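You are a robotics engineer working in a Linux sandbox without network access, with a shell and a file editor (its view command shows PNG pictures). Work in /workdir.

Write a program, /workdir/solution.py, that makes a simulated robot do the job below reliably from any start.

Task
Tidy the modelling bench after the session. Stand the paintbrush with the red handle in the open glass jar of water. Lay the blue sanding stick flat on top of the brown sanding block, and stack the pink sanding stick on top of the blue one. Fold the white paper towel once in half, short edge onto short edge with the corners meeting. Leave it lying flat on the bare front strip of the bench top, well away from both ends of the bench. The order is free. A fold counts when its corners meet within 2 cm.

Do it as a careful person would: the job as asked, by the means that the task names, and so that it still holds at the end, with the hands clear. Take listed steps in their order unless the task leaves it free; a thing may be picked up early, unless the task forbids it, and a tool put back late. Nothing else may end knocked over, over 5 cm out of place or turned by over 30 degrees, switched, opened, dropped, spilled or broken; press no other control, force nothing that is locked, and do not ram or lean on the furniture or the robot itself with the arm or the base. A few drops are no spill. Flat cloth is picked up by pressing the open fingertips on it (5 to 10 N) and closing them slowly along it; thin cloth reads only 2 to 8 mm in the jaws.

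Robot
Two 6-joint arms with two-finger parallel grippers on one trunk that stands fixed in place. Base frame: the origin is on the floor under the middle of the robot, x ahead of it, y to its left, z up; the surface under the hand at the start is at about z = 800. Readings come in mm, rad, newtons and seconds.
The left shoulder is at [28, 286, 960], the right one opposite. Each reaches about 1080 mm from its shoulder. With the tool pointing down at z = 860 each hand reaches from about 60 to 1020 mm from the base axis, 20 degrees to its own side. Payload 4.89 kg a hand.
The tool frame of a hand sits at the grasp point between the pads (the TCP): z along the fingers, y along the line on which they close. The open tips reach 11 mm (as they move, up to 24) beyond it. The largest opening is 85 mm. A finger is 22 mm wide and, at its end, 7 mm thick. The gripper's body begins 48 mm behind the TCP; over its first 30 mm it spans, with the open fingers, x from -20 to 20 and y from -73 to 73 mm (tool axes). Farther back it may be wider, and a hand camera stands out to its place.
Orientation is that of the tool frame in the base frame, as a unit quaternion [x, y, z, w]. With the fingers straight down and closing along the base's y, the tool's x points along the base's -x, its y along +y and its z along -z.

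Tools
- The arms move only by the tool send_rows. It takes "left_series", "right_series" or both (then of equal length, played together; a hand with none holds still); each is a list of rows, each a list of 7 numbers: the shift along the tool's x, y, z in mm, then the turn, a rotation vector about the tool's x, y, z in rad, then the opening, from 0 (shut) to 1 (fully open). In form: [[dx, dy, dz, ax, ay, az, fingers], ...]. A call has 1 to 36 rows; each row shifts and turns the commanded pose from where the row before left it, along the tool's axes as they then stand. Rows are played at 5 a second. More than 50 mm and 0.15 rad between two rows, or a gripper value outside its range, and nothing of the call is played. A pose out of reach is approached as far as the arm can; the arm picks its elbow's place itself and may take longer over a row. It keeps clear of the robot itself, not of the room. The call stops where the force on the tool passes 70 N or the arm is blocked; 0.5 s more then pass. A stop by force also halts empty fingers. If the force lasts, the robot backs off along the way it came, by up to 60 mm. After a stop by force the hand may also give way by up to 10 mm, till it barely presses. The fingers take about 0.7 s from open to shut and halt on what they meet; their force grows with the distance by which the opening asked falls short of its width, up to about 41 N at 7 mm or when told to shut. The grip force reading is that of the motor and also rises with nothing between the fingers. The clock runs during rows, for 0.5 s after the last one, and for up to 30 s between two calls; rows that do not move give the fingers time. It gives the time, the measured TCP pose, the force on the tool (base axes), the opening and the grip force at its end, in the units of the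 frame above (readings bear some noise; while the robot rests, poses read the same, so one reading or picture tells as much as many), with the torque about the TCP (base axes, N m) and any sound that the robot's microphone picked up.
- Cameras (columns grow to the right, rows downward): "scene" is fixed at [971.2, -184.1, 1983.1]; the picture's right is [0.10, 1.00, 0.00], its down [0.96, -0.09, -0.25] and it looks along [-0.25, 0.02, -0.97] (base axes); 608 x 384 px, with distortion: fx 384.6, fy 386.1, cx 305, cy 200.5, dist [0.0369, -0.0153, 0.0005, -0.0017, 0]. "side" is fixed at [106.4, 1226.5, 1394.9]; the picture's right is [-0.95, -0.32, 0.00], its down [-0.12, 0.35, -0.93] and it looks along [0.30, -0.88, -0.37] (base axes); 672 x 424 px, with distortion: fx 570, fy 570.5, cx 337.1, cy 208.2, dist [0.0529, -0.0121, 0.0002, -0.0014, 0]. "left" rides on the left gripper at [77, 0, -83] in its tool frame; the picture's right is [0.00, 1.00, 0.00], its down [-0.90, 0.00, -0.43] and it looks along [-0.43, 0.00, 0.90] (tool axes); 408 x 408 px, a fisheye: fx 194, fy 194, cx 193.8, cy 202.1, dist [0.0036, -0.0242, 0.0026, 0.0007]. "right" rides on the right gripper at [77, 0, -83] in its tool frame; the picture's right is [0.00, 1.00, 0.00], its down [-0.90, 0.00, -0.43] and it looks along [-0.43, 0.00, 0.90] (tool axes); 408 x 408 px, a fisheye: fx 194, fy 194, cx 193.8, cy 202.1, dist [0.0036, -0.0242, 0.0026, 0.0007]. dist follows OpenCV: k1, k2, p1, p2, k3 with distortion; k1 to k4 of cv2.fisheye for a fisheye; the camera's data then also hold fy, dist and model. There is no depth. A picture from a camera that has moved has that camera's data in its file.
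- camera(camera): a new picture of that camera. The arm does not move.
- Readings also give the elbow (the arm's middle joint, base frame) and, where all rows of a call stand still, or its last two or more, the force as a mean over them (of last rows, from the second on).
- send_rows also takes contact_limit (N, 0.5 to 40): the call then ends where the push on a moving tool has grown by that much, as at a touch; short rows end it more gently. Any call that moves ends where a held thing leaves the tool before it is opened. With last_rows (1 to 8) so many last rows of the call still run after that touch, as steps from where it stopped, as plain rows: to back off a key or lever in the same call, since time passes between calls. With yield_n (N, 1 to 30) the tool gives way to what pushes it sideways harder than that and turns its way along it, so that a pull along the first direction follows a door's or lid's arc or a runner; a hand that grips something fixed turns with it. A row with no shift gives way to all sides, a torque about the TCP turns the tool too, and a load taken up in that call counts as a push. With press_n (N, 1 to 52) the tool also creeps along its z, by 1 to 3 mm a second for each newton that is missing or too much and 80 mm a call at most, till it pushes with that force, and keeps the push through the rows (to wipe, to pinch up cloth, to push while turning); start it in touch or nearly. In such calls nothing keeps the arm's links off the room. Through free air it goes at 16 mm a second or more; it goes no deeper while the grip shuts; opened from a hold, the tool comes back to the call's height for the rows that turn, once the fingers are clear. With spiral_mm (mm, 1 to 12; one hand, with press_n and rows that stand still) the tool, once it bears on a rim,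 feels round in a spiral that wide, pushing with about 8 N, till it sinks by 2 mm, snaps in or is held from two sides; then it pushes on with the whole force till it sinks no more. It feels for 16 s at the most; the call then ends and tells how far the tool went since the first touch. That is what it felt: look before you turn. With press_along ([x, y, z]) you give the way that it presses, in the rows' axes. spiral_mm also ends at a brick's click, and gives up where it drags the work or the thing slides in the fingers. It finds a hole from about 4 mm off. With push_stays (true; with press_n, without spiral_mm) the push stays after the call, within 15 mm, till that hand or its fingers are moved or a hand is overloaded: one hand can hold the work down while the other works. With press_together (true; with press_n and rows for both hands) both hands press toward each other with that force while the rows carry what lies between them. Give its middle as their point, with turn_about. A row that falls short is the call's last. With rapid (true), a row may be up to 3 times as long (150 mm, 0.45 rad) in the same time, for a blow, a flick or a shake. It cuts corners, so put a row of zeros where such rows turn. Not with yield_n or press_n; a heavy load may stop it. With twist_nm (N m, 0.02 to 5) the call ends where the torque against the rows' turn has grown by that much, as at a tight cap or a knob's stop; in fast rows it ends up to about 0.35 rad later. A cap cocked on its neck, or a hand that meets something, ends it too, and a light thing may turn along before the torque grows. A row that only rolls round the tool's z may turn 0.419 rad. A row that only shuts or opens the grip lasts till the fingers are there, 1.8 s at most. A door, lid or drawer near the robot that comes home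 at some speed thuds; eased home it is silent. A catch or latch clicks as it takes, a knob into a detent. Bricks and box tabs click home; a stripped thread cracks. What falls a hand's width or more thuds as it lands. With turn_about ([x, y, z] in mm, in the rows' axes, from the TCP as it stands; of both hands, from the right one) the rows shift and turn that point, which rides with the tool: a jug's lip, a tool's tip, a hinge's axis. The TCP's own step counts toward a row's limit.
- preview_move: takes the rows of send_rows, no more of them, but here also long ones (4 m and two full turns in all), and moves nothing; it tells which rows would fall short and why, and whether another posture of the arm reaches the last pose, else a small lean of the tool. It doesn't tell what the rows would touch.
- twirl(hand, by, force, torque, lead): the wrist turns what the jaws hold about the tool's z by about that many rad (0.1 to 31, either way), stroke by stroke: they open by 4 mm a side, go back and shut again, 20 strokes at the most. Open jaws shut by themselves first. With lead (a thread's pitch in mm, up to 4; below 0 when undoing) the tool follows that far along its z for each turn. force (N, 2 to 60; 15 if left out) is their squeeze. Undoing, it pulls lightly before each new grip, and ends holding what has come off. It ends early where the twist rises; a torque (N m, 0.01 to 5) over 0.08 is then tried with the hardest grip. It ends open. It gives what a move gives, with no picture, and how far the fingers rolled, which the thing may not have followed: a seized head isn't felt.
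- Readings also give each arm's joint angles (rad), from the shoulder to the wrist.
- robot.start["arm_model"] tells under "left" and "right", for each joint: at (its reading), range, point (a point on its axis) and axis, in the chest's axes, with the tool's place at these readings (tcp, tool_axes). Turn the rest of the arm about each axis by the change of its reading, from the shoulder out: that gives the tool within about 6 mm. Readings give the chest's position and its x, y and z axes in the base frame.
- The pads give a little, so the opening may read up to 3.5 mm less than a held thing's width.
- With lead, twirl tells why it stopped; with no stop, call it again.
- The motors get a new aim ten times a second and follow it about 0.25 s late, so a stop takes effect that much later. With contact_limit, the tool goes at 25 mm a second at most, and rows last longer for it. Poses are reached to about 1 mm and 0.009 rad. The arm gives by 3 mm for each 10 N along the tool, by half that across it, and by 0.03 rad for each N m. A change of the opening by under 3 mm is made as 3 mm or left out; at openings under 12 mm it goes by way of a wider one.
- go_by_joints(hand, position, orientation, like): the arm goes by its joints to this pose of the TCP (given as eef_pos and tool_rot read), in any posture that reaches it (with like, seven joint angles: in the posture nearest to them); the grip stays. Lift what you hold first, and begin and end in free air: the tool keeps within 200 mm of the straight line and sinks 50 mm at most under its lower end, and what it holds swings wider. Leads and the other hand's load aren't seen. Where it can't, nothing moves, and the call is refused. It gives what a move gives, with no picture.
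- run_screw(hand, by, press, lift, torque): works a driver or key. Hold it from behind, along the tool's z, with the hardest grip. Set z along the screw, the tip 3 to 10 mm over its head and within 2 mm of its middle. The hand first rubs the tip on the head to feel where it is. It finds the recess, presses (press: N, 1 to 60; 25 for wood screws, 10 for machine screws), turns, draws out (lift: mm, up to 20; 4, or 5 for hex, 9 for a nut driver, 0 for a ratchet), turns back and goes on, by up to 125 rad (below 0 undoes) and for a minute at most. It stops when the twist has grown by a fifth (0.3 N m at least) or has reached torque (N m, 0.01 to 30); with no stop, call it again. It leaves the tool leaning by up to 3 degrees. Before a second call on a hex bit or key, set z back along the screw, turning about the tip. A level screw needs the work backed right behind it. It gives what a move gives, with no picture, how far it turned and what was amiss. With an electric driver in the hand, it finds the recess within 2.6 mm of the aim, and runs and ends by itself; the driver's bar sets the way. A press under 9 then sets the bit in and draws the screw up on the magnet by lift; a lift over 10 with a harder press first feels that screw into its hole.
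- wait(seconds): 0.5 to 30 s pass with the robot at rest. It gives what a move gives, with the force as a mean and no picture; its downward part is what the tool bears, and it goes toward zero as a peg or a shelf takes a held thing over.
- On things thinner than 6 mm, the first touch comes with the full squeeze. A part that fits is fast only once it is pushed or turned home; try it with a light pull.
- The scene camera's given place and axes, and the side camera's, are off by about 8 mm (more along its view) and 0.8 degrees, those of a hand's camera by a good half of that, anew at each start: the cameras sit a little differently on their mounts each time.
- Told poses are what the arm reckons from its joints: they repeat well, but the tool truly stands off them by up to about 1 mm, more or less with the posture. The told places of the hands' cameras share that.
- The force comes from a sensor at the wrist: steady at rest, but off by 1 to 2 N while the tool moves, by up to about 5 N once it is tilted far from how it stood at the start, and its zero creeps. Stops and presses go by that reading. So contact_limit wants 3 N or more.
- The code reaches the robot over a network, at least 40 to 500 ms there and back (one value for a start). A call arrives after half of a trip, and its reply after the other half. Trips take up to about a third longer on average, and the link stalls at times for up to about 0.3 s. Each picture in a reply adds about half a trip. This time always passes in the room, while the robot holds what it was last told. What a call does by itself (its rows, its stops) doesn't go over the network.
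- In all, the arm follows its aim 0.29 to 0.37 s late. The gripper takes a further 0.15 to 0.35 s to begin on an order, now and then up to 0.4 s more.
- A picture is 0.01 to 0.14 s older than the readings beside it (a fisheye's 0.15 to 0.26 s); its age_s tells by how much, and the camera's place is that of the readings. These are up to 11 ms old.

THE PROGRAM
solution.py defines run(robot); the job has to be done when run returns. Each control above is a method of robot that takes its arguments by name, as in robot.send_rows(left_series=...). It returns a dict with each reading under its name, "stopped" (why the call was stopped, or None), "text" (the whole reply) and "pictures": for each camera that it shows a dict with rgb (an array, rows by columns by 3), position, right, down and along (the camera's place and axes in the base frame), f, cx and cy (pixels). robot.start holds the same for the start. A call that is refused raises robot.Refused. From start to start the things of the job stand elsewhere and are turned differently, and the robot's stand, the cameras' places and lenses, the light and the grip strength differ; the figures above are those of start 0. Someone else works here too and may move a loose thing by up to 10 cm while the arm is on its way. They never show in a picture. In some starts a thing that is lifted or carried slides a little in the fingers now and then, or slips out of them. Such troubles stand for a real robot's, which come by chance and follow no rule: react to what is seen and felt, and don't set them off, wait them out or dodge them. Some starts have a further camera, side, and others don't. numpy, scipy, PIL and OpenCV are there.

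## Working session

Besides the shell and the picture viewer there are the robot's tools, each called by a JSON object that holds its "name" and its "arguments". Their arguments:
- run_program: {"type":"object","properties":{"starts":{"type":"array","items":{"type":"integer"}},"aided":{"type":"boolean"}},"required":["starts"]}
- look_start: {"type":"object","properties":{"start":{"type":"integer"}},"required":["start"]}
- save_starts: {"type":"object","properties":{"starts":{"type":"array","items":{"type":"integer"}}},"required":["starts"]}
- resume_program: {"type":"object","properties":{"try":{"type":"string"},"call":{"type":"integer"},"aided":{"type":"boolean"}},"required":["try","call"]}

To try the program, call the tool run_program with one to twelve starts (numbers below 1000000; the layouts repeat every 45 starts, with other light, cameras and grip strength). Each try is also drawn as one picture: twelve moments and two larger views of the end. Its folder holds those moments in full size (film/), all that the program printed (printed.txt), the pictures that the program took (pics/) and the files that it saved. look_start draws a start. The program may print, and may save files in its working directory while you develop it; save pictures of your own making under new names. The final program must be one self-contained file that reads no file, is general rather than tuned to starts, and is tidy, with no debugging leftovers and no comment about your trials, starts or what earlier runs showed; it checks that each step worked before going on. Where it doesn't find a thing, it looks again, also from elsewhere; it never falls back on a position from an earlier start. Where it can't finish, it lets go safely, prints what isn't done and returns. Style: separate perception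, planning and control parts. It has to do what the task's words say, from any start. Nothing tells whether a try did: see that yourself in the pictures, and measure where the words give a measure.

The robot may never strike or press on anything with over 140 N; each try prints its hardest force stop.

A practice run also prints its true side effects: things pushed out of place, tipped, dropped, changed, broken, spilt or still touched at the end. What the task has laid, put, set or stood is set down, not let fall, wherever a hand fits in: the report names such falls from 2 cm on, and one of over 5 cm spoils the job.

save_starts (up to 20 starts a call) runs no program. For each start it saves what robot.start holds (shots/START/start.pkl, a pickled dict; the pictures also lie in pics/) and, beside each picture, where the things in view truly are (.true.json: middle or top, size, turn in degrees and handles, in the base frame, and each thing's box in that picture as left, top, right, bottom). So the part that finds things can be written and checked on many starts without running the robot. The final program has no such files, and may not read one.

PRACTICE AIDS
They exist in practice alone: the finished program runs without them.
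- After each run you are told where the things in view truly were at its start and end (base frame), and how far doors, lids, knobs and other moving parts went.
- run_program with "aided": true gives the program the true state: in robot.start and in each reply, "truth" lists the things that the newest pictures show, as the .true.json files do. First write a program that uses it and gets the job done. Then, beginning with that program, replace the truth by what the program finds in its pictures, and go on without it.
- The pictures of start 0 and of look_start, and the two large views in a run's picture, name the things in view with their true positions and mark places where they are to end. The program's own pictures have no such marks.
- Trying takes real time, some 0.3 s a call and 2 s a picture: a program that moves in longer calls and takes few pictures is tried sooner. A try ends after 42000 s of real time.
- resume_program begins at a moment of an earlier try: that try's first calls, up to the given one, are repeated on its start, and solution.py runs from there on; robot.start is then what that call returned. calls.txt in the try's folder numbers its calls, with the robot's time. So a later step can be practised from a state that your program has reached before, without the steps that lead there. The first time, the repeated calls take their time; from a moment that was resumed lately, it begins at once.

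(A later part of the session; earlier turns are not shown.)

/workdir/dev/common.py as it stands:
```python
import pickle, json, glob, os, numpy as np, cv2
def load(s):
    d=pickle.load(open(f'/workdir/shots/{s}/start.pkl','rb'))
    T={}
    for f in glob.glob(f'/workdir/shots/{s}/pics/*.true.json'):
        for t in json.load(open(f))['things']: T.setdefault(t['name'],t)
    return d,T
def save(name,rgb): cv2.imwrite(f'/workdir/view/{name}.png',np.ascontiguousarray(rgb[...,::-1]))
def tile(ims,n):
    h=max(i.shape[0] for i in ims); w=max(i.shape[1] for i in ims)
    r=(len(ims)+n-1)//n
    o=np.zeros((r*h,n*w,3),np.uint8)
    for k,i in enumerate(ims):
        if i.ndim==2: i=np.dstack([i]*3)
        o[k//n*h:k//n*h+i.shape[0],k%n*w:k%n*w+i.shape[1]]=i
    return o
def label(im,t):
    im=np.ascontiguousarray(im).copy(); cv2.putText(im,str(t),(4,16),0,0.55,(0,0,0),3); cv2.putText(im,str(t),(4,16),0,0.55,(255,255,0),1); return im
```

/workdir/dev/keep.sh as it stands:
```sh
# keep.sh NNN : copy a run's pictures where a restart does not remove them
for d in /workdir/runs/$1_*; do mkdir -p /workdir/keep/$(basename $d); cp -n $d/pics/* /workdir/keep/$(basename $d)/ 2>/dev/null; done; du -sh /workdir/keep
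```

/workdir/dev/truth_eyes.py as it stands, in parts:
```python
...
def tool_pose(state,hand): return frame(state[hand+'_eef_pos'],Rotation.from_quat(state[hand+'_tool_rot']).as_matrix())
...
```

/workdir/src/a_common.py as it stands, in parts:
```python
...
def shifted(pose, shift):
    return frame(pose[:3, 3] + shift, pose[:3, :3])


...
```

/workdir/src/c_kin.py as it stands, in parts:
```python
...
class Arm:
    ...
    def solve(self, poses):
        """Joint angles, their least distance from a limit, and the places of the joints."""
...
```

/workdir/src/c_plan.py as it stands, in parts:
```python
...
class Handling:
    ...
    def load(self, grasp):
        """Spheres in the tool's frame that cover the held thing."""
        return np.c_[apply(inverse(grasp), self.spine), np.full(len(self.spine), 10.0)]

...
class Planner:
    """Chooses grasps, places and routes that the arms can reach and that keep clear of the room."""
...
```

{"name": "run_program", "arguments": {"starts": [1,7,11,13,14,16], "aided": true}}

```text
start 1: the program ran to its end; ended at 287 s after 121 calls; force stops 0; side effects: none; picture: runs/019_start1/film.png
truly, at the start (base frame, mm): wide brush middle [714.0, -342.0, 804.0], turned 94.0 degrees; rinse jar middle [583.0, -463.0, 837.0], turned -12.0 degrees; medium sanding stick middle [500.0, 365.0, 804.0], turned -144.0 degrees; coarse sanding block middle [893.0, -247.0, 817.0], turned 168.0 degrees; fine sanding stick middle [665.0, 289.0, 804.0], turned -149.0 degrees; paper towel middle [620.0, -50.0, 801.0], its own corners [[486.0, -136.0, 803.0], [764.0, -119.0, 804.0], [755.0, 36.0, 800.0], [476.0, 19.0, 803.0]], 100% lying open; bench front top [595.0, -100.0, 800.0], turned -90.0 degrees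; display base middle [830.0, -375.0, 810.0], turned -90.0 degrees
truly, at the end (base frame, mm): wide brush middle [608.0, -467.0, 883.0], turned 176.0 degrees; rinse jar middle [583.0, -463.0, 837.0], turned -12.0 degrees; medium sanding stick middle [893.0, -247.0, 836.0], turned 169.0 degrees; coarse sanding block middle [892.0, -247.0, 817.0], turned 168.0 degrees; fine sanding stick middle [894.0, -247.0, 844.0], turned 170.0 degrees; paper towel middle [616.0, -51.0, 802.0], its own corners [[561.0, -136.0, 804.0], [555.0, -130.0, 800.0], [547.0, 25.0, 800.0], [544.0, 18.0, 804.0]], 48% lying open; bench front top [595.0, -100.0, 800.0], turned -90.0 degrees; paint shaker cord middle [716.0, 654.0, 807.0]; vice screw bar middle [445.0, -890.0, 846.0], turned to 0.0 degrees (shut 0.0, open 200.0)
truly, parts that move: black clamp handle turns from 0 (shut) to 40 (open) degrees: -0 at the start, -0 to -0 on the way, -0 at the end; booth fan switch turns from -13 (shut) to 13 (open) degrees: -13 at the start, -13 to -13 on the way, -13 at the end; booth light switch turns from -13 (shut) to 13 (open) degrees: -13 at the start, -13 to -13 on the way, -13 at the end; shaker switch turns from -13 (shut) to 13 (open) degrees: -13 at the start, -13 to -13 on the way, -13 at the end; vice screw bar turns from 0 (shut) to 200 (open) degrees: 0 at the start, 0 to 0 on the way, 0 at the end; vice jaw slides from 0 (shut) to 80 (open) mm: 0 at the start, 0 to 0 on the way, 0 at the end
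MISS 12 track towel (190, [620.0, -51.0, 800.0])
Setback: the left hand cannot go straight there
Setback: there is no free way for the left hand
Setback: there is no free way for the left hand
Setback: there is no free way for the left hand
Setback: there is no free way for the left hand
Setback: there is no free way for the left hand
Setback: there is no free way for the left hand
Setback: there is no free way for the left hand
Setback: there is no free way for the left hand
Setback: there is no free way for the left hand
MISS 75 search brush None
The bench is tidy.
real 1584 cpu 36

start 7: the program ran to its end; ended at 343 s after 136 calls; force stops 0; side effects: none; picture: runs/019_start7/film.png
truly, at the start (base frame, mm): wide brush middle [599.0, -481.0, 804.0], turned -82.0 degrees; rinse jar middle [483.0, -426.0, 837.0], turned -35.0 degrees; medium sanding stick middle [673.0, 298.0, 804.0], turned -79.0 degrees; coarse sanding block middle [856.0, -205.0, 817.0], turned 145.0 degrees; fine sanding stick middle [584.0, 454.0, 804.0], turned 171.0 degrees; paper towel middle [570.0, -50.0, 801.0], its own corners [[436.0, -136.0, 803.0], [714.0, -119.0, 804.0], [705.0, 36.0, 800.0], [426.0, 19.0, 803.0]], 100% lying open; bench front top [545.0, -100.0, 800.0], turned -90.0 degrees; twin booster model middle [803.0, -3.0, 818.0], turned -126.0 degrees; display base middle [780.0, -375.0, 810.0], turned -90.0 degrees; round brush middle [801.0, -494.0, 804.0], turned 4.0 degrees; unpainted model wing middle [750.0, 325.0, 802.0], turned -95.0 degrees; black clamp handle middle [825.0, 255.0, 807.0], turned to -0.0 degrees (shut 0.0, open 40.0)
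truly, at the end (base frame, mm): wide brush middle [501.0, -444.0, 883.0], turned 134.0 degrees; rinse jar middle [483.0, -426.0, 837.0], turned -35.0 degrees; medium sanding stick middle [863.0, -210.0, 836.0], turned 145.0 degrees; coarse sanding block middle [858.0, -206.0, 817.0], turned 145.0 degrees; fine sanding stick middle [865.0, -212.0, 844.0], turned 146.0 degrees; paper towel middle [569.0, -51.0, 802.0], its own corners [[512.0, -136.0, 804.0], [509.0, -130.0, 800.0], [501.0, 25.0, 800.0], [497.0, 18.0, 804.0]], 48% lying open; bench front top [545.0, -100.0, 800.0], turned -90.0 degrees; paint shaker plug middle [550.0, 753.0, 880.0], turned 0.0 degrees; reflector lamp plug middle [665.0, 753.0, 880.0], turned 0.0 degrees; paint shaker cord middle [666.0, 654.0, 807.0]; stirring stick middle [715.0, 420.0, 801.0], turned -87.0 degrees; vice screw bar middle [395.0, -890.0, 846.0], turned to 0.0 degrees (shut 0.0, open 200.0); vice jaw middle [482.0, -890.0, 850.0], slid to 0.0 (shut 0.0, open 80.0); reflector lamp cord middle [708.0, 710.0, 809.0]
truly, parts that move: black clamp handle turns from 0 (shut) to 40 (open) degrees: -0 at the start, -0 to -0 on the way, -0 at the end; booth fan switch turns from -13 (shut) to 13 (open) degrees: -13 at the start, -13 to -13 on the way, -13 at the end; booth light switch turns from -13 (shut) to 13 (open) degrees: -13 at the start, -13 to -13 on the way, -13 at the end; shaker switch turns from -13 (shut) to 13 (open) degrees: -13 at the start, -13 to -13 on the way, -13 at the end; vice screw bar turns from 0 (shut) to 200 (open) degrees: 0 at the start, 0 to 0 on the way, 0 at the end; vice jaw slides from 0 (shut) to 80 (open) mm: 0 at the start, 0 to 0 on the way, 0 at the end; shaker jar holder turns from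 -50 (shut) to 50 (open) degrees: 0 at the start, 0 to 0 on the way, 0 at the end
MISS 12 track brush (414, [582.0, -349.0, 804.0])
The bench is tidy.
real 1664 cpu 31

start 11: the program ran to its end; ended at 305 s after 141 calls; force stops 0; side effects: none; picture: runs/019_start11/film.png
truly, at the start (base frame, mm): wide brush middle [542.0, -292.0, 804.0], turned -82.0 degrees; rinse jar middle [558.0, -535.0, 837.0], turned -148.0 degrees; medium sanding stick middle [677.0, 229.0, 804.0], turned 86.0 degrees; coarse sanding block middle [1039.0, -203.0, 817.0], turned 127.0 degrees; fine sanding stick middle [502.0, 463.0, 804.0], turned 62.0 degrees; paper towel middle [620.0, -50.0, 801.0], its own corners [[486.0, -136.0, 803.0], [764.0, -119.0, 804.0], [755.0, 36.0, 800.0], [476.0, 19.0, 803.0]], 100% lying open; bench front top [595.0, -100.0, 800.0], turned -90.0 degrees; display base middle [830.0, -375.0, 810.0], turned -90.0 degrees; round brush middle [851.0, -494.0, 804.0], turned 4.0 degrees; fine brush middle [860.0, -527.0, 804.0], turned 7.0 degrees
truly, at the end (base frame, mm): wide brush middle [583.0, -541.0, 883.0], turned 165.0 degrees; rinse jar middle [558.0, -535.0, 837.0], turned -148.0 degrees; medium sanding stick middle [1038.0, -206.0, 836.0], turned 22.0 degrees; coarse sanding block middle [1039.0, -203.0, 817.0], turned 127.0 degrees; fine sanding stick middle [1038.0, -208.0, 844.0], turned 22.0 degrees; paper towel middle [616.0, -53.0, 801.0], its own corners [[561.0, -139.0, 804.0], [555.0, -132.0, 800.0], [546.0, 23.0, 800.0], [543.0, 15.0, 804.0]], 48% lying open; bench front top [595.0, -100.0, 800.0], turned -90.0 degrees; paint shaker plug middle [600.0, 753.0, 880.0], turned 0.0 degrees; reflector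 lamp plug middle [715.0, 753.0, 880.0], turned 0.0 degrees; paint shaker cord middle [716.0, 654.0, 807.0]; vice screw bar middle [445.0, -890.0, 846.0], turned to 0.0 degrees (shut 0.0, open 200.0); vice jaw middle [532.0, -890.0, 850.0], slid to 0.0 (shut 0.0, open 80.0)
truly, parts that move: black clamp handle turns from 0 (shut) to 40 (open) degrees: -0 at the start, -0 to -0 on the way, -0 at the end; booth fan switch turns from -13 (shut) to 13 (open) degrees: -13 at the start, -13 to -13 on the way, -13 at the end; booth light switch turns from -13 (shut) to 13 (open) degrees: -13 at the start, -13 to -13 on the way, -13 at the end; daylight lamp switch turns from -13 (shut) to 13 (open) degrees: 13 at the start, 13 to 13 on the way, 13 at the end; vice screw bar turns from 0 (shut) to 200 (open) degrees: 0 at the start, 0 to 0 on the way, 0 at the end; vice jaw slides from 0 (shut) to 80 (open) mm: 0 at the start, 0 to 0 on the way, 0 at the end; shaker switch turns from -13 (shut) to 13 (open) degrees: -13 at the start, -13 to -13 on the way, -13 at the end
MISS 12 track pink None
MISS 12 track towel (189, [619.0, -50.0, 800.0])
Setback: the left hand cannot go straight there
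Setback: there is no free way for the left hand
Setback: there is no free way for the left hand
Setback: there is no free way for the left hand
Setback: there is no free way for the left hand
Setback: there is no free way for the left hand
Setback: there is no free way for the left hand
Setback: there is no free way for the left hand
Setback: there is no free way for the left hand
Setback: there is no free way for the left hand
MISS 95 search brush None
The bench is tidy.
real 1660 cpu 36

start 13: the program ran to its end; ended at 305 s after 135 calls; force stops 0; side effects: none; picture: runs/019_start13/film.png
truly, at the start (base frame, mm): wide brush middle [443.0, -489.0, 804.0], turned 78.0 degrees; rinse jar middle [520.0, -420.0, 837.0], turned -177.0 degrees; medium sanding stick middle [538.0, 506.0, 804.0], turned 82.0 degrees; coarse sanding block middle [873.0, -152.0, 817.0], turned 46.0 degrees; fine sanding stick middle [454.0, 288.0, 804.0], turned 99.0 degrees; paper towel middle [570.0, 0.0, 801.0], its own corners [[436.0, -86.0, 803.0], [714.0, -69.0, 804.0], [705.0, 86.0, 800.0], [426.0, 69.0, 803.0]], 100% lying open; bench front top [545.0, -50.0, 800.0], turned -90.0 degrees; display base middle [780.0, -325.0, 810.0], turned -90.0 degrees; round brush middle [801.0, -444.0, 804.0], turned 4.0 degrees; fine brush middle [810.0, -477.0, 804.0], turned 7.0 degrees; booth fan switch middle [804.0, -536.0, 831.0], turned to -13.0 degrees (shut -13.0, open 13.0); booth light switch middle [804.0, -564.0, 831.0], turned to -13.0 degrees (shut -13.0, open 13.0); twin booster model middle [803.0, 46.0, 818.0], turned -126.0 degrees; unpainted model wing middle [750.0, 375.0, 802.0], turned -95.0 degrees
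truly, at the end (base frame, mm): wide brush middle [543.0, -430.0, 883.0], turned 157.0 degrees; rinse jar middle [520.0, -420.0, 837.0], turned -177.0 degrees; medium sanding stick middle [873.0, -153.0, 836.0], turned -134.0 degrees; coarse sanding block middle [873.0, -152.0, 817.0], turned 46.0 degrees; fine sanding stick middle [872.0, -154.0, 844.0], turned -133.0 degrees; paper towel middle [568.0, -1.0, 801.0], its own corners [[511.0, -83.0, 804.0], [503.0, -82.0, 800.0], [495.0, 73.0, 800.0], [500.0, 72.0, 804.0]], 52% lying open; bench front top [545.0, -50.0, 800.0], turned -90.0 degrees; paint shaker plug middle [550.0, 803.0, 880.0], turned 0.0 degrees; vice screw bar middle [395.0, -840.0, 846.0], turned to 0.0 degrees (shut 0.0, open 200.0); vice jaw middle [482.0, -840.0, 850.0], slid to 0.0 (shut 0.0, open 80.0); paint shaker cord middle [666.0, 704.0, 807.0]; stirring stick middle [715.0, 470.0, 801.0], turned -87.0 degrees; reflector lamp plug middle [665.0, 803.0, 880.0], turned 0.0 degrees
truly, parts that move: booth fan switch turns from -13 (shut) to 13 (open) degrees: -13 at the start, -13 to -13 on the way, -13 at the end; booth light switch turns from -13 (shut) to 13 (open) degrees: -13 at the start, -13 to -13 on the way, -13 at the end; black clamp handle turns from 0 (shut) to 40 (open) degrees: -0 at the start, -0 to -0 on the way, -0 at the end; vice screw bar turns from 0 (shut) to 200 (open) degrees: 0 at the start, 0 to 0 on the way, 0 at the end; vice jaw slides from 0 (shut) to 80 (open) mm: 0 at the start, 0 to 0 on the way, 0 at the end; shaker switch turns from -13 (shut) to 13 (open) degrees: -13 at the start, -13 to -13 on the way, -13 at the end
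The bench is tidy.
real 1505 cpu 31

start 14: the program ran to its end; ended at 275 s after 134 calls; force stops 0; side effects: none; picture: runs/019_start14/film.png
truly, at the start (base frame, mm): wide brush middle [472.0, -249.0, 804.0], turned -129.0 degrees; rinse jar middle [612.0, -235.0, 837.0], turned 33.0 degrees; medium sanding stick middle [633.0, 300.0, 804.0], turned 135.0 degrees; coarse sanding block middle [886.0, -177.0, 817.0], turned -140.0 degrees; fine sanding stick middle [465.0, 373.0, 804.0], turned 19.0 degrees; paper towel middle [570.0, 0.0, 801.0], its own corners [[436.0, -86.0, 803.0], [714.0, -69.0, 804.0], [705.0, 86.0, 800.0], [426.0, 69.0, 803.0]], 100% lying open; bench front top [545.0, -50.0, 800.0], turned -90.0 degrees; twin booster model middle [803.0, 46.0, 818.0], turned -126.0 degrees; black clamp handle middle [825.0, 305.0, 807.0], turned to -0.0 degrees (shut 0.0, open 40.0); unpainted model wing middle [750.0, 375.0, 802.0], turned -95.0 degrees; spring clamp middle [837.0, 317.0, 807.0], turned -52.0 degrees; curled sandpaper middle [860.0, 23.0, 804.0], its own corners [[860.0, 52.0, 802.0], [834.0, 12.0, 802.0], [861.0, -6.0, 802.0], [887.0, 35.0, 802.0]], 100% lying open
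truly, at the end (base frame, mm): wide brush middle [636.0, -227.0, 883.0], turned -163.0 degrees; rinse jar middle [612.0, -235.0, 837.0], turned 33.0 degrees; medium sanding stick middle [884.0, -178.0, 836.0], turned -139.0 degrees; coarse sanding block middle [886.0, -177.0, 817.0], turned -140.0 degrees; fine sanding stick middle [885.0, -181.0, 844.0], turned 41.0 degrees; paper towel middle [567.0, -2.0, 801.0], its own corners [[513.0, -89.0, 804.0], [508.0, -83.0, 800.0], [498.0, 72.0, 800.0], [493.0, 65.0, 804.0]], 48% lying open; bench front top [545.0, -50.0, 800.0], turned -90.0 degrees; paint shaker plug middle [550.0, 803.0, 880.0], turned 0.0 degrees; vice screw bar middle [395.0, -840.0, 846.0], turned to 0.0 degrees (shut 0.0, open 200.0); vice jaw middle [482.0, -840.0, 850.0], slid to 0.0 (shut 0.0, open 80.0); paint shaker cord middle [666.0, 704.0, 807.0]; stirring stick middle [715.0, 470.0, 801.0], turned -87.0 degrees; reflector lamp plug middle [665.0, 803.0, 880.0], turned 0.0 degrees
truly, parts that move: black clamp handle turns from 0 (shut) to 40 (open) degrees: -0 at the start, -0 to -0 on the way, -0 at the end; booth fan switch turns from -13 (shut) to 13 (open) degrees: -13 at the start, -13 to -13 on the way, -13 at the end; booth light switch turns from -13 (shut) to 13 (open) degrees: -13 at the start, -13 to -13 on the way, -13 at the end; vice screw bar turns from 0 (shut) to 200 (open) degrees: 0 at the start, 0 to 0 on the way, 0 at the end; vice jaw slides from 0 (shut) to 80 (open) mm: 0 at the start, 0 to 0 on the way, 0 at the end; shaker switch turns from -13 (shut) to 13 (open) degrees: -13 at the start, -13 to -13 on the way, -13 at the end
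The bench is tidy.
real 1382 cpu 31

start 16: the program ran to its end; ended at 315 s after 133 calls; force stops 0; side effects: none; picture: runs/019_start16/film.png
truly, at the start (base frame, mm): wide brush middle [733.0, -292.0, 804.0], turned 94.0 degrees; rinse jar middle [627.0, -486.0, 837.0], turned -5.0 degrees; medium sanding stick middle [720.0, 316.0, 804.0], turned 75.0 degrees; coarse sanding block middle [850.0, -202.0, 817.0], turned -20.0 degrees; fine sanding stick middle [498.0, 286.0, 804.0], turned -40.0 degrees; paper towel middle [620.0, 0.0, 801.0], its own corners [[486.0, -86.0, 803.0], [764.0, -69.0, 804.0], [755.0, 86.0, 800.0], [476.0, 69.0, 803.0]], 100% lying open; bench front top [595.0, -50.0, 800.0], turned -90.0 degrees; booth fan switch middle [854.0, -536.0, 831.0], turned to -13.0 degrees (shut -13.0, open 13.0); booth light switch middle [854.0, -564.0, 831.0], turned to -13.0 degrees (shut -13.0, open 13.0); round brush middle [851.0, -444.0, 804.0], turned 4.0 degrees; fine brush middle [860.0, -477.0, 804.0], turned 7.0 degrees; display base middle [830.0, -325.0, 810.0], turned -90.0 degrees
truly, at the end (base frame, mm): wide brush middle [652.0, -488.0, 883.0], turned 176.0 degrees; rinse jar middle [627.0, -486.0, 837.0], turned -5.0 degrees; medium sanding stick middle [849.0, -202.0, 836.0], turned 161.0 degrees; coarse sanding block middle [850.0, -202.0, 817.0], turned -20.0 degrees; fine sanding stick middle [850.0, -202.0, 844.0], turned -19.0 degrees; paper towel middle [616.0, -1.0, 802.0], its own corners [[559.0, -86.0, 804.0], [556.0, -81.0, 800.0], [546.0, 74.0, 800.0], [543.0, 68.0, 804.0]], 48% lying open; bench front top [595.0, -50.0, 800.0], turned -90.0 degrees; paint shaker plug middle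 [600.0, 803.0, 880.0], turned 0.0 degrees; vice screw bar middle [445.0, -840.0, 846.0], turned to 0.0 degrees (shut 0.0, open 200.0); vice jaw middle [532.0, -840.0, 850.0], slid to 0.0 (shut 0.0, open 80.0)
truly, parts that move: booth fan switch turns from -13 (shut) to 13 (open) degrees: -13 at the start, -13 to -13 on the way, -13 at the end; booth light switch turns from -13 (shut) to 13 (open) degrees: -13 at the start, -13 to -13 on the way, -13 at the end; black clamp handle turns from 0 (shut) to 40 (open) degrees: -0 at the start, -0 to -0 on the way, -0 at the end; vice screw bar turns from 0 (shut) to 200 (open) degrees: 0 at the start, 0 to 0 on the way, 0 at the end; vice jaw slides from 0 (shut) to 80 (open) mm: 0 at the start, 0 to 0 on the way, 0 at the end; turntable plate turns from 0 (shut) to 360 (open) degrees: 0 at the start, 0 to 0 on the way, 0 at the end
MISS 127 search jar None
The bench is tidy.
real 1569 cpu 32
```

```bash
cd /workdir; ls -d runs/019*; sh dev/keep.sh 019; cat dev/showlog.py; cat dev/env.py; cat dev/data.py; cat dev/mkcal.py; cat dev/byc.py
```

```text
runs/019_start1
runs/019_start11
runs/019_start13
runs/019_start14
runs/019_start16
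runs/019_start7
136M	/workdir/keep
import sys,pickle,glob,numpy as np
L=pickle.load(open(sorted(glob.glob(f'/workdir/runs/{sys.argv[1]}*'))[0]+'/log.pkl','rb'))
a,b=int(sys.argv[2]),int(sys.argv[3]); hs=sys.argv[4] if len(sys.argv)>4 else 'lr'; key=sys.argv[5] if len(sys.argv)>5 else None
for i,(n,kw,r) in enumerate(L):
    if not a<=i<=b: continue
    if n=='camera':
        print(i,kw['camera'],[ {k:v for k,v in t.items() if k not in('size','name')} for t in r.get('truth',[]) if key and key in t['name']])
    else:
        print(i,{k[:5]:len(v) if isinstance(v,list) else v for k,v in kw.items()},r['time_s'],*[f"{h[0]}{np.round(r[h+'_eef_pos'],1).tolist()} F{np.round(r[h+'_wrist_force'],1).tolist()} w{r[h+'_grip_width']} g{r[h+'_grasp_force']}" for h in('left','right') if h[0] in hs],(r.get('stopped') or '')[:70], r.get('sound',''))
import sys,time
from data import *
from common import *
for _f in('a_common','b_view','b_shapes','b_eyes'):
    if os.path.exists(f'/workdir/src/{_f}.py'): exec(open(f'/workdir/src/{_f}.py').read())
def true_frame(name,t):
    if name=='towel':
        c=np.array(t['own_corners']); e=c[1]-c[0]+c[2]-c[3]; m=c.mean(0)
        return level_frame(m[0],m[1],800,np.arctan2(e[1],e[0]))
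    f=level_frame(*t['centre'],np.radians(t['yaw']))
    if name=='brush': return f@frame((BRUSH_LENGTH/2,0,0))
    return raised(f,-t['size'][2]/2)
def views_of(run):
    S=shots(run); mount={s['cam']:inverse(tool_pose(s['state'],s['cam']))@camera_pose(s['pic']) for s in S if s['i']==0 and s['cam'] in HANDS}
    for s in S:
        c=s['cam']
        s['view']=View(s['pic'],camera_pose(s['pic']),camera_pose(s['pic'])@inverse(mount[c]),s['state'][c+'_grip_width']) if c in HANDS else View(s['pic'],camera_pose(s['pic']))
    return S
def topview(s,F,hx,hy,res):
    v=s['view']; X,Y=np.meshgrid(np.arange(hx,-hx,-res),np.arange(hy,-hy,-res),indexing='ij')
    P=apply(inverse(v.pose)@F,np.stack([X,Y,0*X],-1))
    return cv2.remap(s['pic']['rgb'],v.pixels(P).astype(np.float32),None,cv2.INTER_CUBIC)
def cal_views(r):
    cal=pickle.load(open('/workdir/dev/cal.pkl','rb')); S=views_of(r)
    for s in S:
        if s['cam'] in HANDS: s['view'].pose=s['view'].pose@cal[r,s['cam']]
    return S
def overlay(s,name,pose,sc=3,half=None,shape=None):
    v=s['view']; sh=shape or SHAPES[name]; seen=inverse(v.pose)@pose
    pts,_=sh.outline(np.float32(inverse(seen)[:3,3])[None,None]); px=v.pixels(apply(seen,pts[0])); m,k=sh.marks(v,pose[None]); m=np.where(k,m,np.nan)[0]
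    im=cv2.resize(s['pic']['rgb'],None,fx=sc,fy=sc,interpolation=cv2.INTER_CUBIC)
    for p,q in zip((px+.5)*sc-.5,m): cv2.circle(im,(int(round(p[0])),int(round(p[1]))),1,(255,255,0) if np.isnan(q) else (0,255,0) if q>.25 else (255,0,0),-1)
    if half:
        c=np.int32((px.min(0)+px.max(0))/2*sc); im=np.pad(im,((half,half),(half,half),(0,0))); c=np.clip(c,0,int(408*sc)); im=im[c[1]:c[1]+2*half,c[0]:c[0]+2*half]
    return im
def vis(sh,v,F): return sh.marks(v,F[None])[1].mean()
def true_pose(n,t,v):
    sh=SHAPES[n]; F=level_frame(*t['centre'],np.radians(t['yaw'])); tl=np.radians(t['tilt'])
    if t['tilt']>150: tl=np.pi-tl
    back=frame((93.5,0,0)) if n=='brush' else frame((0,0,-4))
    return max([F@frame((0,0,0),turn((0,k*tl,0)))@back for k in(1,-1)],key=lambda f:sh.score([v],f[None],2)[0])
def eyes_of(r):
    e=Eyes.__new__(Eyes); e.bench=pickle.load(open('/workdir/dev/cal.pkl','rb'))[r,'bench']; return e
def body(sh,view,pose):
    points,outward=sh.outline(np.float32(inverse(pose)@view.pose)[None,None,:3,3])
    inside=np.concatenate([(points-k*sh.width*outward)[0] for k in(.15,.3)])
    b=(view.colours_at(apply(pose,inside))-view.white(apply(pose,sh.middle)))@np.array([[1,0,0],[-1,-1,1],[0,1,0]])
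    return np.round(np.median(b,0),2) if len(b) else None
import pickle,glob,os,json,numpy as np,cv2
from scipy.spatial.transform import Rotation
NAMES={'blue':'medium sanding stick','pink':'fine sanding stick','block':'coarse sanding block','jar':'rinse jar','brush':'wide brush','towel':'paper towel'}
def run_dir(r): return sorted(glob.glob(f'/workdir/runs/{r}*'))[0]
def shots(r):
    """list of dict(id,cam,pic,state,truth(all known, newest),fresh(names in this reply))"""
    d=run_dir(r); L=pickle.load(open(d+'/log.pkl','rb'))
    d=d+'/pics' if glob.glob(d+'/pics/*.png') else d.replace('/runs/','/keep/')
    fs=sorted(glob.glob(d+'/*.png')); first=[f for f in fs if os.path.basename(f).startswith('000')]; rest=[f for f in fs if f not in first]
    out=[]; T={}; state=L[0][2]
    for i,(n,kw,rep) in enumerate(L):
        fresh={t['name']:t for t in rep.get('truth',[])}
        if n in('start','camera'): T={**T,**fresh}
        if 'left_eef_pos' in rep: state=rep
        for cam,p in rep.get('pictures',{}).items():
            f=d+f'/000_{cam}.png' if n=='start' else rest.pop(0)
            assert f.endswith(cam+'.png'),(f,cam)
            p=dict(p); p['rgb']=np.ascontiguousarray(cv2.imread(f)[...,::-1])
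            out.append(dict(id=int(os.path.basename(f)[:3]),cam=cam,pic=p,state=state,truth=T,fresh=fresh,i=i))
    return out
def runs(*ns): return [os.path.basename(p) for n in ns for p in sorted(glob.glob(f'/workdir/runs/{n:03d}_*'))]
# mkcal.py N.. : mount calibration of each try of these runs, kept in cal.pkl
from env import *
cal=pickle.load(open('cal.pkl','rb'))
for r in runs(*map(int,sys.argv[1:])):
    if (r,'left') in cal: continue
    S=views_of(r); H=[s for s in S if s['cam'] in HANDS and s['i']>0][:6]
    V={h:[s['view'] for s in H if s['cam']==h] for h in HANDS}
    e=Eyes.__new__(Eyes); e.errors=dict.fromkeys(HANDS,np.eye(4))
    e.calibrate(V,e.rough_bench([s['view'] for s in S if s['i']==0]))
    for h in HANDS: cal[r,h]=e.errors[h]
    cal[r,'bench']=e.bench; print(r,np.round(e.bench[:3,3],1))
pickle.dump(cal,open('cal.pkl','wb'))
# byc.py cols scale crop RUN:call[,call..] ... -> view/sheet.png
import sys
from data import *; from common import *
ims=[]
for a in sys.argv[4:]:
    r,c=a.split(':'); S={s['i']:s for s in shots(r)}
    for i in map(int,c.split(',')):
        i=min(S,key=lambda k:abs(k-i)); im=S[i]['pic']['rgb']
        if sys.argv[3]!='-': x0,y0,x1,y1=map(int,sys.argv[3].split(',')); im=im[y0:y1,x0:x1]
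        sc=float(sys.argv[2]); ims.append(label(cv2.resize(im,None,fx=sc,fy=sc,interpolation=cv2.INTER_CUBIC),f"{r.split('start')[-1]}:{i}{S[i]['cam'][0]}"))
save('sheet',tile(ims,int(sys.argv[1])))
```

```bash
cd /workdir/dev; python mkcal.py 19; python showlog.py 019_start1/ 44 80 lr | cut -c1-210
```

```text
019_start1 [ 595.1 -101.5  800. ]
019_start11 [594.9 -99.8 800. ]
019_start13 [545.5 -50.  800. ]
019_start14 [545.3 -50.8 800. ]
019_start16 [594.8 -49.9 800. ]
019_start7 [ 545.8 -100.4  800. ]Traceback (most recent call last):
  File "/workdir/dev/showlog.py", line 2, in <module>
    L=pickle.load(open(sorted(glob.glob(f'/workdir/runs/{sys.argv[1]}*'))[0]+'/log.pkl','rb'))
                  ~~~~^^^^^^^^^^^^^^^^^^^^^^^^^^^^^^^^^^^^^^^^^^^^^^^^^^^^^^^^^^^^^^^^^^^^^^^
NotADirectoryError: [Errno 20] Not a directory: '/workdir/runs/019_start1/calls.txt/log.pkl'
```

```bash
cd /workdir/dev; cat t21.py; cat fake.py
```

```text
# search in every pair of inspection views, and the survey: found / error / false positives
from env import *
def truth_pose(n,T):
    t=T[NAMES[n]]
    if n=='towel' and t['lies_open']<.7: return None
    if n=='brush' and t['centre'][2]>860: return None
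    if n=='blue' and T[NAMES['pink']]['centre'][2]==844: return None
    return true_frame(n,t)
def err(n,P,F): return np.linalg.norm(P[:3,3]-F[:3,3])+(0 if n=='jar' else 60*abs(wrap(yaw_of(P)-yaw_of(F),SHAPES[n].period)))
if __name__=='__main__':
  for r in sys.argv[1:]:
    S=[s for s in cal_views(r) if s['cam'] in HANDS and s['i']>0]; e=eyes_of(r); t0=time.time()
    o=[]
    for n in NAMES:
        P=e.search(n,[s['view'] for s in S[:8]]); o.append(f"{n} {'NONE' if P is None else round(err(n,P,truth_pose(n,S[7]['truth'])),1)}")
    print(r,'survey',*o,f'{time.time()-t0:.0f}s',flush=True)
    pairs=[];k=8
    while k<len(S)-1:
        a,b=S[k],S[k+1]
        if a['cam']==b['cam'] and b['i']==a['i']+2 and min(x['state'][x['cam']+'_grip_width'] for x in(a,b))>80: pairs.append((a,b)); k+=1
        k+=1
    for a,b in pairs:
        place=(a['view'].tool[:3,3]+b['view'].tool[:3,3])/2; o=[]
        for n in NAMES:
            F=truth_pose(n,b['truth']); P=e.search(n,[a['view'],b['view']],place)
            d=999 if F is None else np.linalg.norm((apply(F,SHAPES[n].middle)-place)[:2])
            if P is None:
                if d<170: o.append(f'{n}:MISSED(d{d:.0f})')
            elif F is None or err(n,P,F)>8: o.append(f"{n}:FALSE{np.round(P[:3,3]).astype(int)}q{[round(float(SHAPES[n].quality(x['view'],P)),2) for x in(a,b)]}")
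            else: o.append(f'{n}:{err(n,P,F):.1f}')
        print('  ',a['i'],*o,flush=True)
# kinematic stand-in for the robot with true places instead of perception: checks the job's plans offline
import sys,time,copy,io,contextlib,traceback
from common import load
exec(''.join(open(f'../src/{f}.py').read() for f in ['a_common','b_view','b_shapes','b_eyes','c_kin','c_plan','d_control','e_job']))
NAMES={'blue':'medium sanding stick','pink':'fine sanding stick','block':'coarse sanding block','towel':'paper towel','brush':'wide brush','jar':'rinse jar'}
def true_frame(name,t):
    if name=='towel':
        c=np.array(t['own_corners']); e=c[1]-c[0]+c[2]-c[3]; m=c.mean(0)
        return level_frame(m[0],m[1],800,np.arctan2(e[1],e[0]))
    f=level_frame(*t['centre'],np.radians(t['yaw']))
    if name=='brush': return f@frame((BRUSH_LENGTH/2,0,0))
    return raised(f,-t['size'][2]/2)
class Eyes:
    def __init__(s,r): s.r=r
    def view(s,*a): return None
    def look(s,*a): s.r.pics+=1; return None
    def rough_bench(s,v): return s.r.B
    def calibrate(s,v,b): s.bench=b
    def track(s,n,v,g): return s.search(n,v) if g is None else min([s.r.F[n],s.r.F[n]@level_frame(0,0,0,np.pi*(n!='brush'))],key=lambda f:abs(wrap(yaw_of(f)-yaw_of(g))))
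    def search(s,n,v,a=None):
        if n=='towel' and s.r.folded: return None
        if n=='blue' and stacked(s.r.F['pink'],s.r.F['blue']): return None
        return s.r.F[n]
    def brush(s,v,a,j): return s.r.F['brush']
    def held(s,n,v,g): return g
    def standing_brush(s,v,j): return s.r.F['brush'] if stands(s.r.F['brush']) else None
    def folded_towel(s,v,g): return g if s.r.folded else None
class Fake:
    class Refused(Exception): pass
    def __init__(s,n):
        d,T=load(n); s.st=dict(d); s.F={k:true_frame(k,T[v]) for k,v in NAMES.items()}; s.B=level_frame(*T['bench front']['top']); s.held={}; s.rows=0; s.pics=0; s.folded=False; s.takes=[]
        s.P={h:tool_pose(d,h) for h in HANDS}; s.start=s.reply()
    def reply(s,stopped=None):
        for h in HANDS:
            s.st[h+'_eef_pos']=s.P[h][:3,3].copy(); s.st[h+'_tool_rot']=Rotation.from_matrix(s.P[h][:3,:3]).as_quat()
        s.st['stopped']=stopped; return dict(s.st)
    def touching(s,h):
        if h not in s.held:
            w=s.st[h+'_grip_width']; return apply(s.P[h],[(x,0,tip_reach(w)) for x in(-11,11)])[:,2].min()<800
        n=s.held[h][0]; f=s.F[n]
        if n=='brush': return f[2,3]<(804 if not stands(f) else 806.5)
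        floor=800
        if apart(f,s.F['block'])<30: floor=832+8*(n=='pink' and apart(f,s.F['blue'])<20)
        return f[2,3]<floor
    def send_rows(s,**kw):
        if 'press_n' in kw:
            s.folded=True
            for h in HANDS: s.st[h+'_grip_width']=max(kw[h+'_series'][-1][6]*85,1.5)
            return s.reply()
        s.rows+=max(len(kw.get(h+'_series',[])) for h in HANDS)+3
        for h in HANDS:
            for r in kw.get(h+'_series',[]):
                assert np.linalg.norm(r[:3])<=50 and np.linalg.norm(r[3:6])<=.15,r
                s.P[h]=s.P[h]@frame(r[:3],turn(r[3:6])); w=r[6]*85
                if h in s.held: s.F[s.held[h][0]]=s.P[h]@s.held[h][1]
                if 'contact_limit' in kw and s.touching(h): return s.reply('as much as was asked')
                if w<18 and h not in s.held and len(kw)==1:
                    for n in LONG_THINGS:
                        if np.linalg.norm(apply(s.F[n],SHAPES[n].middle)-s.P[h][:3,3])<55: s.held[h]=(n,inverse(s.P[h])@s.F[n]); s.takes.append(n[:2]+h[0].upper())
                if w>19.5 and h in s.held: del s.held[h]
                s.st[h+'_grip_width']=max(w,HANDLINGS[s.held[h][0]].width-1) if h in s.held else max(w,1.5)
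        return s.reply()
if __name__=='__main__':
  for n in map(int,sys.argv[1:]):
    f=Fake(n); t=time.time(); o=io.StringIO()
    with contextlib.redirect_stdout(o):
        try: run(f)
        except Exception as e: print('FATAL',traceback.format_exc()[-600:])
    print(n,'%.1fs sim %ds pics %d'%(time.time()-t,f.rows/5,f.pics),' '.join(f.takes),' | '.join(o.getvalue().splitlines())[:700],flush=True)
```

```bash
cd /workdir/dev; sed -i 's#glob.glob(f./workdir/runs/{sys.argv\[1\]}\*.))\[0\]#glob.glob(f"/workdir/runs/{sys.argv[1]}*"))[0]#' showlog.py; python showlog.py 019_start1 50 80 lr | cut -c1-230
```

```text
50 {'right': 1} 123.3 l[399.8, 519.4, 1070.8] F[0.3, 0.4, 0.1] w85.3 g0.0 r[885.6, -246.5, 868.4] F[0.4, -0.1, 0.0] w33.9 g0.1  
51 {'right': 5} 125.1 l[399.8, 519.4, 1070.7] F[0.3, 0.4, 0.4] w85.3 g0.0 r[885.7, -246.4, 938.7] F[1.3, 0.0, -0.6] w60.9 g0.1  
52 right []
53 {'left_': 17, 'right': 17} 130.5 l[613.9, 11.4, 954.9] F[0.7, 0.0, 0.3] w51.6 g0.1 r[622.3, -110.4, 953.2] F[0.2, 0.0, -0.5] w51.6 g0.1  
54 left []
55 right []
56 {'left_': 5, 'right': 5} 133.4 l[614.3, 9.9, 879.8] F[0.2, 0.0, 0.3] w51.6 g0.0 r[621.9, -112.5, 880.5] F[0.5, -0.2, 0.3] w51.6 g0.1  
57 left []
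58 right []
59 {'left_': 7, 'right': 7} 136.7 l[614.0, 9.8, 828.3] F[0.0, -0.1, 0.4] w51.6 g0.0 r[621.9, -113.3, 827.8] F[-0.6, 0.8, 0.4] w51.6 g0.1  
60 {'left_': 8, 'right': 8, 'press': 8.0} 139.1 l[614.1, 10.0, 821.3] F[-1.1, 1.2, 9.2] w51.9 g1.5 r[622.7, -112.8, 821.3] F[-1.6, -1.2, 9.0] w52.5 g0.9  
61 {'left_': 12, 'right': 12, 'press': 8.0} 150.0 l[614.5, 9.8, 824.8] F[1.2, 0.5, 6.4] w1.7 g29.7 r[622.5, -112.7, 824.8] F[-2.0, 0.3, 8.9] w1.7 g29.9  
62 {'left_': 10, 'right': 10} 152.9 l[614.0, 10.1, 947.3] F[0.4, 0.1, 0.3] w1.7 g29.3 r[621.9, -113.5, 947.1] F[-0.3, 0.3, -0.8] w1.7 g29.5  
63 {'left_': 13, 'right': 13} 156.4 l[431.6, -1.9, 950.3] F[0.4, 0.2, 0.4] w1.7 g29.8 r[439.4, -123.9, 949.5] F[0.3, 0.1, -0.2] w1.7 g29.6  
64 {'left_': 36, 'right': 36} 164.5 l[665.4, 12.2, 839.1] F[-1.1, 0.0, 1.7] w1.7 g29.6 r[673.3, -109.6, 839.0] F[-1.0, -0.5, 1.0] w1.7 g29.5  
65 {'left_': 3, 'right': 3} 165.9 l[675.7, 13.9, 825.7] F[-0.7, 0.2, 1.1] w1.7 g29.6 r[683.6, -108.4, 825.4] F[-1.1, -0.2, 0.5] w1.7 g29.9  
66 {'left_': 1, 'right': 1} 167.4 l[675.6, 13.8, 826.2] F[-1.1, -0.3, 2.5] w13.6 g0.0 r[683.4, -108.4, 825.9] F[-1.3, -0.3, 1.4] w13.6 g0.1  
67 {'left_': 1} 168.9 l[675.7, 13.6, 827.3] F[-1.1, -0.6, 4.1] w36.5 g0.1 r[683.4, -108.4, 825.9] F[-0.9, -0.2, 1.0] w13.6 g0.0  
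68 {'right': 1} 170.4 l[675.7, 13.6, 827.4] F[-1.0, -0.7, 4.0] w36.5 g0.1 r[683.4, -108.3, 827.3] F[-1.6, -0.3, 4.0] w35.1 g0.0  
69 {'right': 6} 172.5 l[675.7, 13.6, 827.3] F[-1.3, -0.6, 4.0] w36.5 g0.0 r[711.6, -106.2, 860.4] F[-0.8, -0.6, 0.4] w34.8 g0.1  
70 {'right': 4} 174.2 l[675.8, 13.6, 827.3] F[-1.1, -0.5, 4.0] w36.5 g0.1 r[712.1, -106.6, 904.9] F[-1.1, -0.5, 0.2] w60.3 g0.1  
71 {'right': 19} 182.5 l[675.8, 13.6, 827.2] F[-0.8, 0.1, 4.1] w36.5 g0.1 r[399.9, -520.2, 1071.0] F[0.0, -0.2, -0.5] w60.9 g0.1  
72 {'left_': 24} 188.2 l[611.0, 237.5, 992.4] F[0.1, 0.2, 0.6] w82.9 g0.0 r[400.1, -520.1, 1070.8] F[-0.1, -0.2, -0.3] w60.9 g0.0  
73 left []
74 {'left_': 15} 192.6 l[611.9, 200.1, 992.6] F[0.2, 0.5, 0.3] w82.9 g0.1 r[400.1, -520.1, 1070.8] F[-0.2, -0.1, -0.1] w60.9 g0.1  
75 left []
76 {'left_': 12} 197.4 l[399.5, 519.4, 1070.9] F[0.5, -0.1, 0.9] w82.9 g0.1 r[400.2, -520.0, 1070.8] F[-0.6, -0.1, -0.3] w60.9 g0.1  
77 {'right': 13} 201.0 l[399.9, 519.5, 1070.9] F[0.3, 0.4, 0.9] w82.9 g0.0 r[715.7, -366.3, 900.8] F[0.4, 1.0, 0.2] w37.7 g0.0  
78 right []
79 {'right': 5} 203.3 l[399.9, 519.4, 1070.9] F[0.2, 0.3, 1.0] w82.9 g0.1 r[716.4, -367.8, 845.5] F[0.4, 0.3, -0.2] w27.5 g0.0  
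80 right []
```

```bash
cd /workdir/dev; cat > t23.py <<'E'
from fake import *
import pickle
L=pickle.load(open('/workdir/runs/019_start1/log.pkl','rb'))
P=Planner(L[0][2]); np.set_printoptions(precision=3,suppress=True,linewidth=200)
print(P.arms['left'].limits.T)
for i in (61,63,64,65,66,67):
    r=L[i][2]; j,s,_=P.arms['left'].solve(tool_pose(r,'left')[None]); print(i,j[0],s,r['left_joint angles'])
p=tool_pose(L[66][2],'left')
for d in ((30,0,22),(20,0,22),(0,0,22),(0,0,100)):
    j,s,_=P.arms['left'].solve(shifted(p,np.array(d))[None]); print(d,j[0],s)
E
python t23.py; python fake.py 1 11
```

```text
[[-2.967 -1.658  0.12  -1.152 -2.967 -3.054]
 [ 2.967  1.955  2.84   4.765  2.967  3.054]]
61 [ 0.443  0.657  1.54   2.196  1.575 -1.066] [0.996] [0.443, 0.656, 0.0, 1.541, 2.197, 1.574, -1.065]
63 [ 0.606  0.233  1.819  2.053  1.567 -0.892] [0.996] [0.606, 0.232, 0.0, 1.819, 2.054, 1.567, -0.894]
64 [ 0.33   1.09   0.656  1.116  1.339 -1.257] [0.536] [0.33, 1.091, 0.0, 0.654, 1.115, 1.34, -1.257]
65 [ 0.32   1.163  0.551  1.051  1.328 -1.272] [0.431] [0.319, 1.162, 0.0, 0.552, 1.051, 1.326, -1.271]
66 [ 0.32   1.163  0.551  1.05   1.328 -1.272] [0.431] [0.319, 1.162, 0.0, 0.552, 1.051, 1.326, -1.271]
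67 [ 0.32   1.163  0.548  1.047  1.328 -1.272] [0.428] [0.319, 1.162, 0.0, 0.55, 1.047, 1.326, -1.271]
(30, 0, 22) [ 0.309  1.373  0.067  0.774  1.335 -1.28 ] [-0.053]
(20, 0, 22) [ 0.313  1.257  0.304  0.896  1.332 -1.278] [0.184]
(0, 0, 22) [ 0.32   1.15   0.519  1.006  1.328 -1.272] [0.399]
(0, 0, 100) [ 0.32   1.151  0.319  0.806  1.328 -1.272] [0.199]
1 4.4s sim 189s pics 45 blR piR brR Setback: the left hand cannot go straight there | Setback: there is no free way for the left hand | Setback: there is no free way for the left hand | Setback: there is no free way for the left hand | Setback: there is no free way for the left hand | Setback: there is no free way for the left hand | Setback: there is no free way for the left hand | Setback: there is no free way for the left hand | Setback: there is no free way for the left hand | Setback: there is no free way for the left hand | The bench is tidy.
11 4.3s sim 229s pics 50 blR piL piR brR Setback: the left hand cannot go straight there | Setback: there is no free way for the left hand | Setback: there is no free way for the left hand | Setback: there is no free way for the left hand | Setback: there is no free way for the left hand | Setback: there is no free way for the left hand | Setback: there is no free way for the left hand | Setback: there is no free way for the left hand | Setback: there is no free way for the left hand | Setback: there is no free way for the left hand | The bench is tidy.
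```

```bash
cd /workdir/dev; python t21.py 019_start1 019_start7 019_start11 019_start13 019_start14 019_start16; cat t19.py
```

```text
019_start1 survey blue 1.4 pink 0.6 block 2.5 jar 2.4 brush 2.5 towel 1.6 19s
   73
   101 pink:1.5 block:1.8
   105 pink:1.6 block:1.8
   109
   113 jar:1.4
   117 jar:2.4
019_start7 survey blue 2.0 pink 2.3 block 1.3 jar 1.1 brush 414.3 towel 0.7 18s
   116 pink:2.0 block:1.3
   120 pink:1.5 block:1.0
   124
   128 jar:0.8
   132 jar:1.3
019_start11 survey blue 1.3 pink 2.0 block 0.9 jar 1.0 brush 1.3 towel 1.0 17s
   93
   121 pink:2.0 block:2.3
   125 pink:2.3 block:1.8
   129
   133 jar:0.8
   137 jar:1.1
019_start13 survey blue 1.4 pink 1.6 block 1.0 jar 0.9 brush 1.6 towel 0.2 18s
   115 pink:1.0 block:1.2
   119 pink:0.9 block:1.5
   123
   127 jar:0.4
   131 jar:0.7
019_start14 survey blue 1.9 pink 1.6 block 1.0 jar 1.4 brush 2.7 towel 1.1 19s
   114 pink:1.4 block:1.0
   118 pink:1.7 block:0.8
   122
   126 jar:1.8
   130 block:3.9 jar:1.4
019_start16 survey blue 2.1 pink 1.8 block 1.4 jar 2.1 brush 1.4 towel 0.1 19s
   113 pink:4.1 block:2.2
   117 pink:3.8 block:2.3
   121 pink:4.8
   125 jar:MISSED(d18)
   129 jar:MISSED(d43)
from env import *
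def det(sh,v,P):
    (m,),(k,)=sh.marks(v,P[None]); 
    points,outward=sh.outline(np.float32(inverse(P)@v.pose)[None,None,:3,3])
    inside=np.concatenate([(points-q*sh.width*outward)[0] for q in(.15,.3)])
    b=(v.colours_at(apply(P,inside))-v.white(apply(P,sh.middle)))@np.array([[1,0,0],[-1,-1,1],[0,1,0]])
    lo,hi=np.array(sh.colour).T
    return f"sides {[round(float(m[s&k].mean()),2) for s in sh.sides]} share {np.round(((lo<b)&(b<hi)).mean(0),2)} all {((lo<b)&(b<hi)).all(1).mean():.2f} med {np.round(np.median(b,0),2)}"
if __name__=='__main__':
  for r in runs(12):
    S=[s for s in cal_views(r) if s['cam'] in HANDS]
    for n,sel in (('jar',lambda s:s['truth'][NAMES['brush']]['centre'][2]==883),('pink',lambda s:s['truth'][NAMES['pink']]['centre'][2]==844)):
      c=0
      for s in S:
        if NAMES[n] not in s['fresh'] or not sel(s): continue
        F=true_frame(n,s['fresh'][NAMES[n]]); sh=SHAPES[n]; v=s['view']; d=np.linalg.norm(v.pose[:3,3]-F[:3,3])
        if d>350 or vis(sh,v,F)<.7 or np.linalg.norm((v.pose[:2,3]-F[:2,3]))>120: continue
        P=fit(sh,[v],F,(3,3,0,0,0,.02*(n!='jar'))); c+=1
        if c<=3: print(r[9:],n,s['i'],f"d{d:.0f} e{apart(P,F):.1f}",det(sh,v,P))
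```

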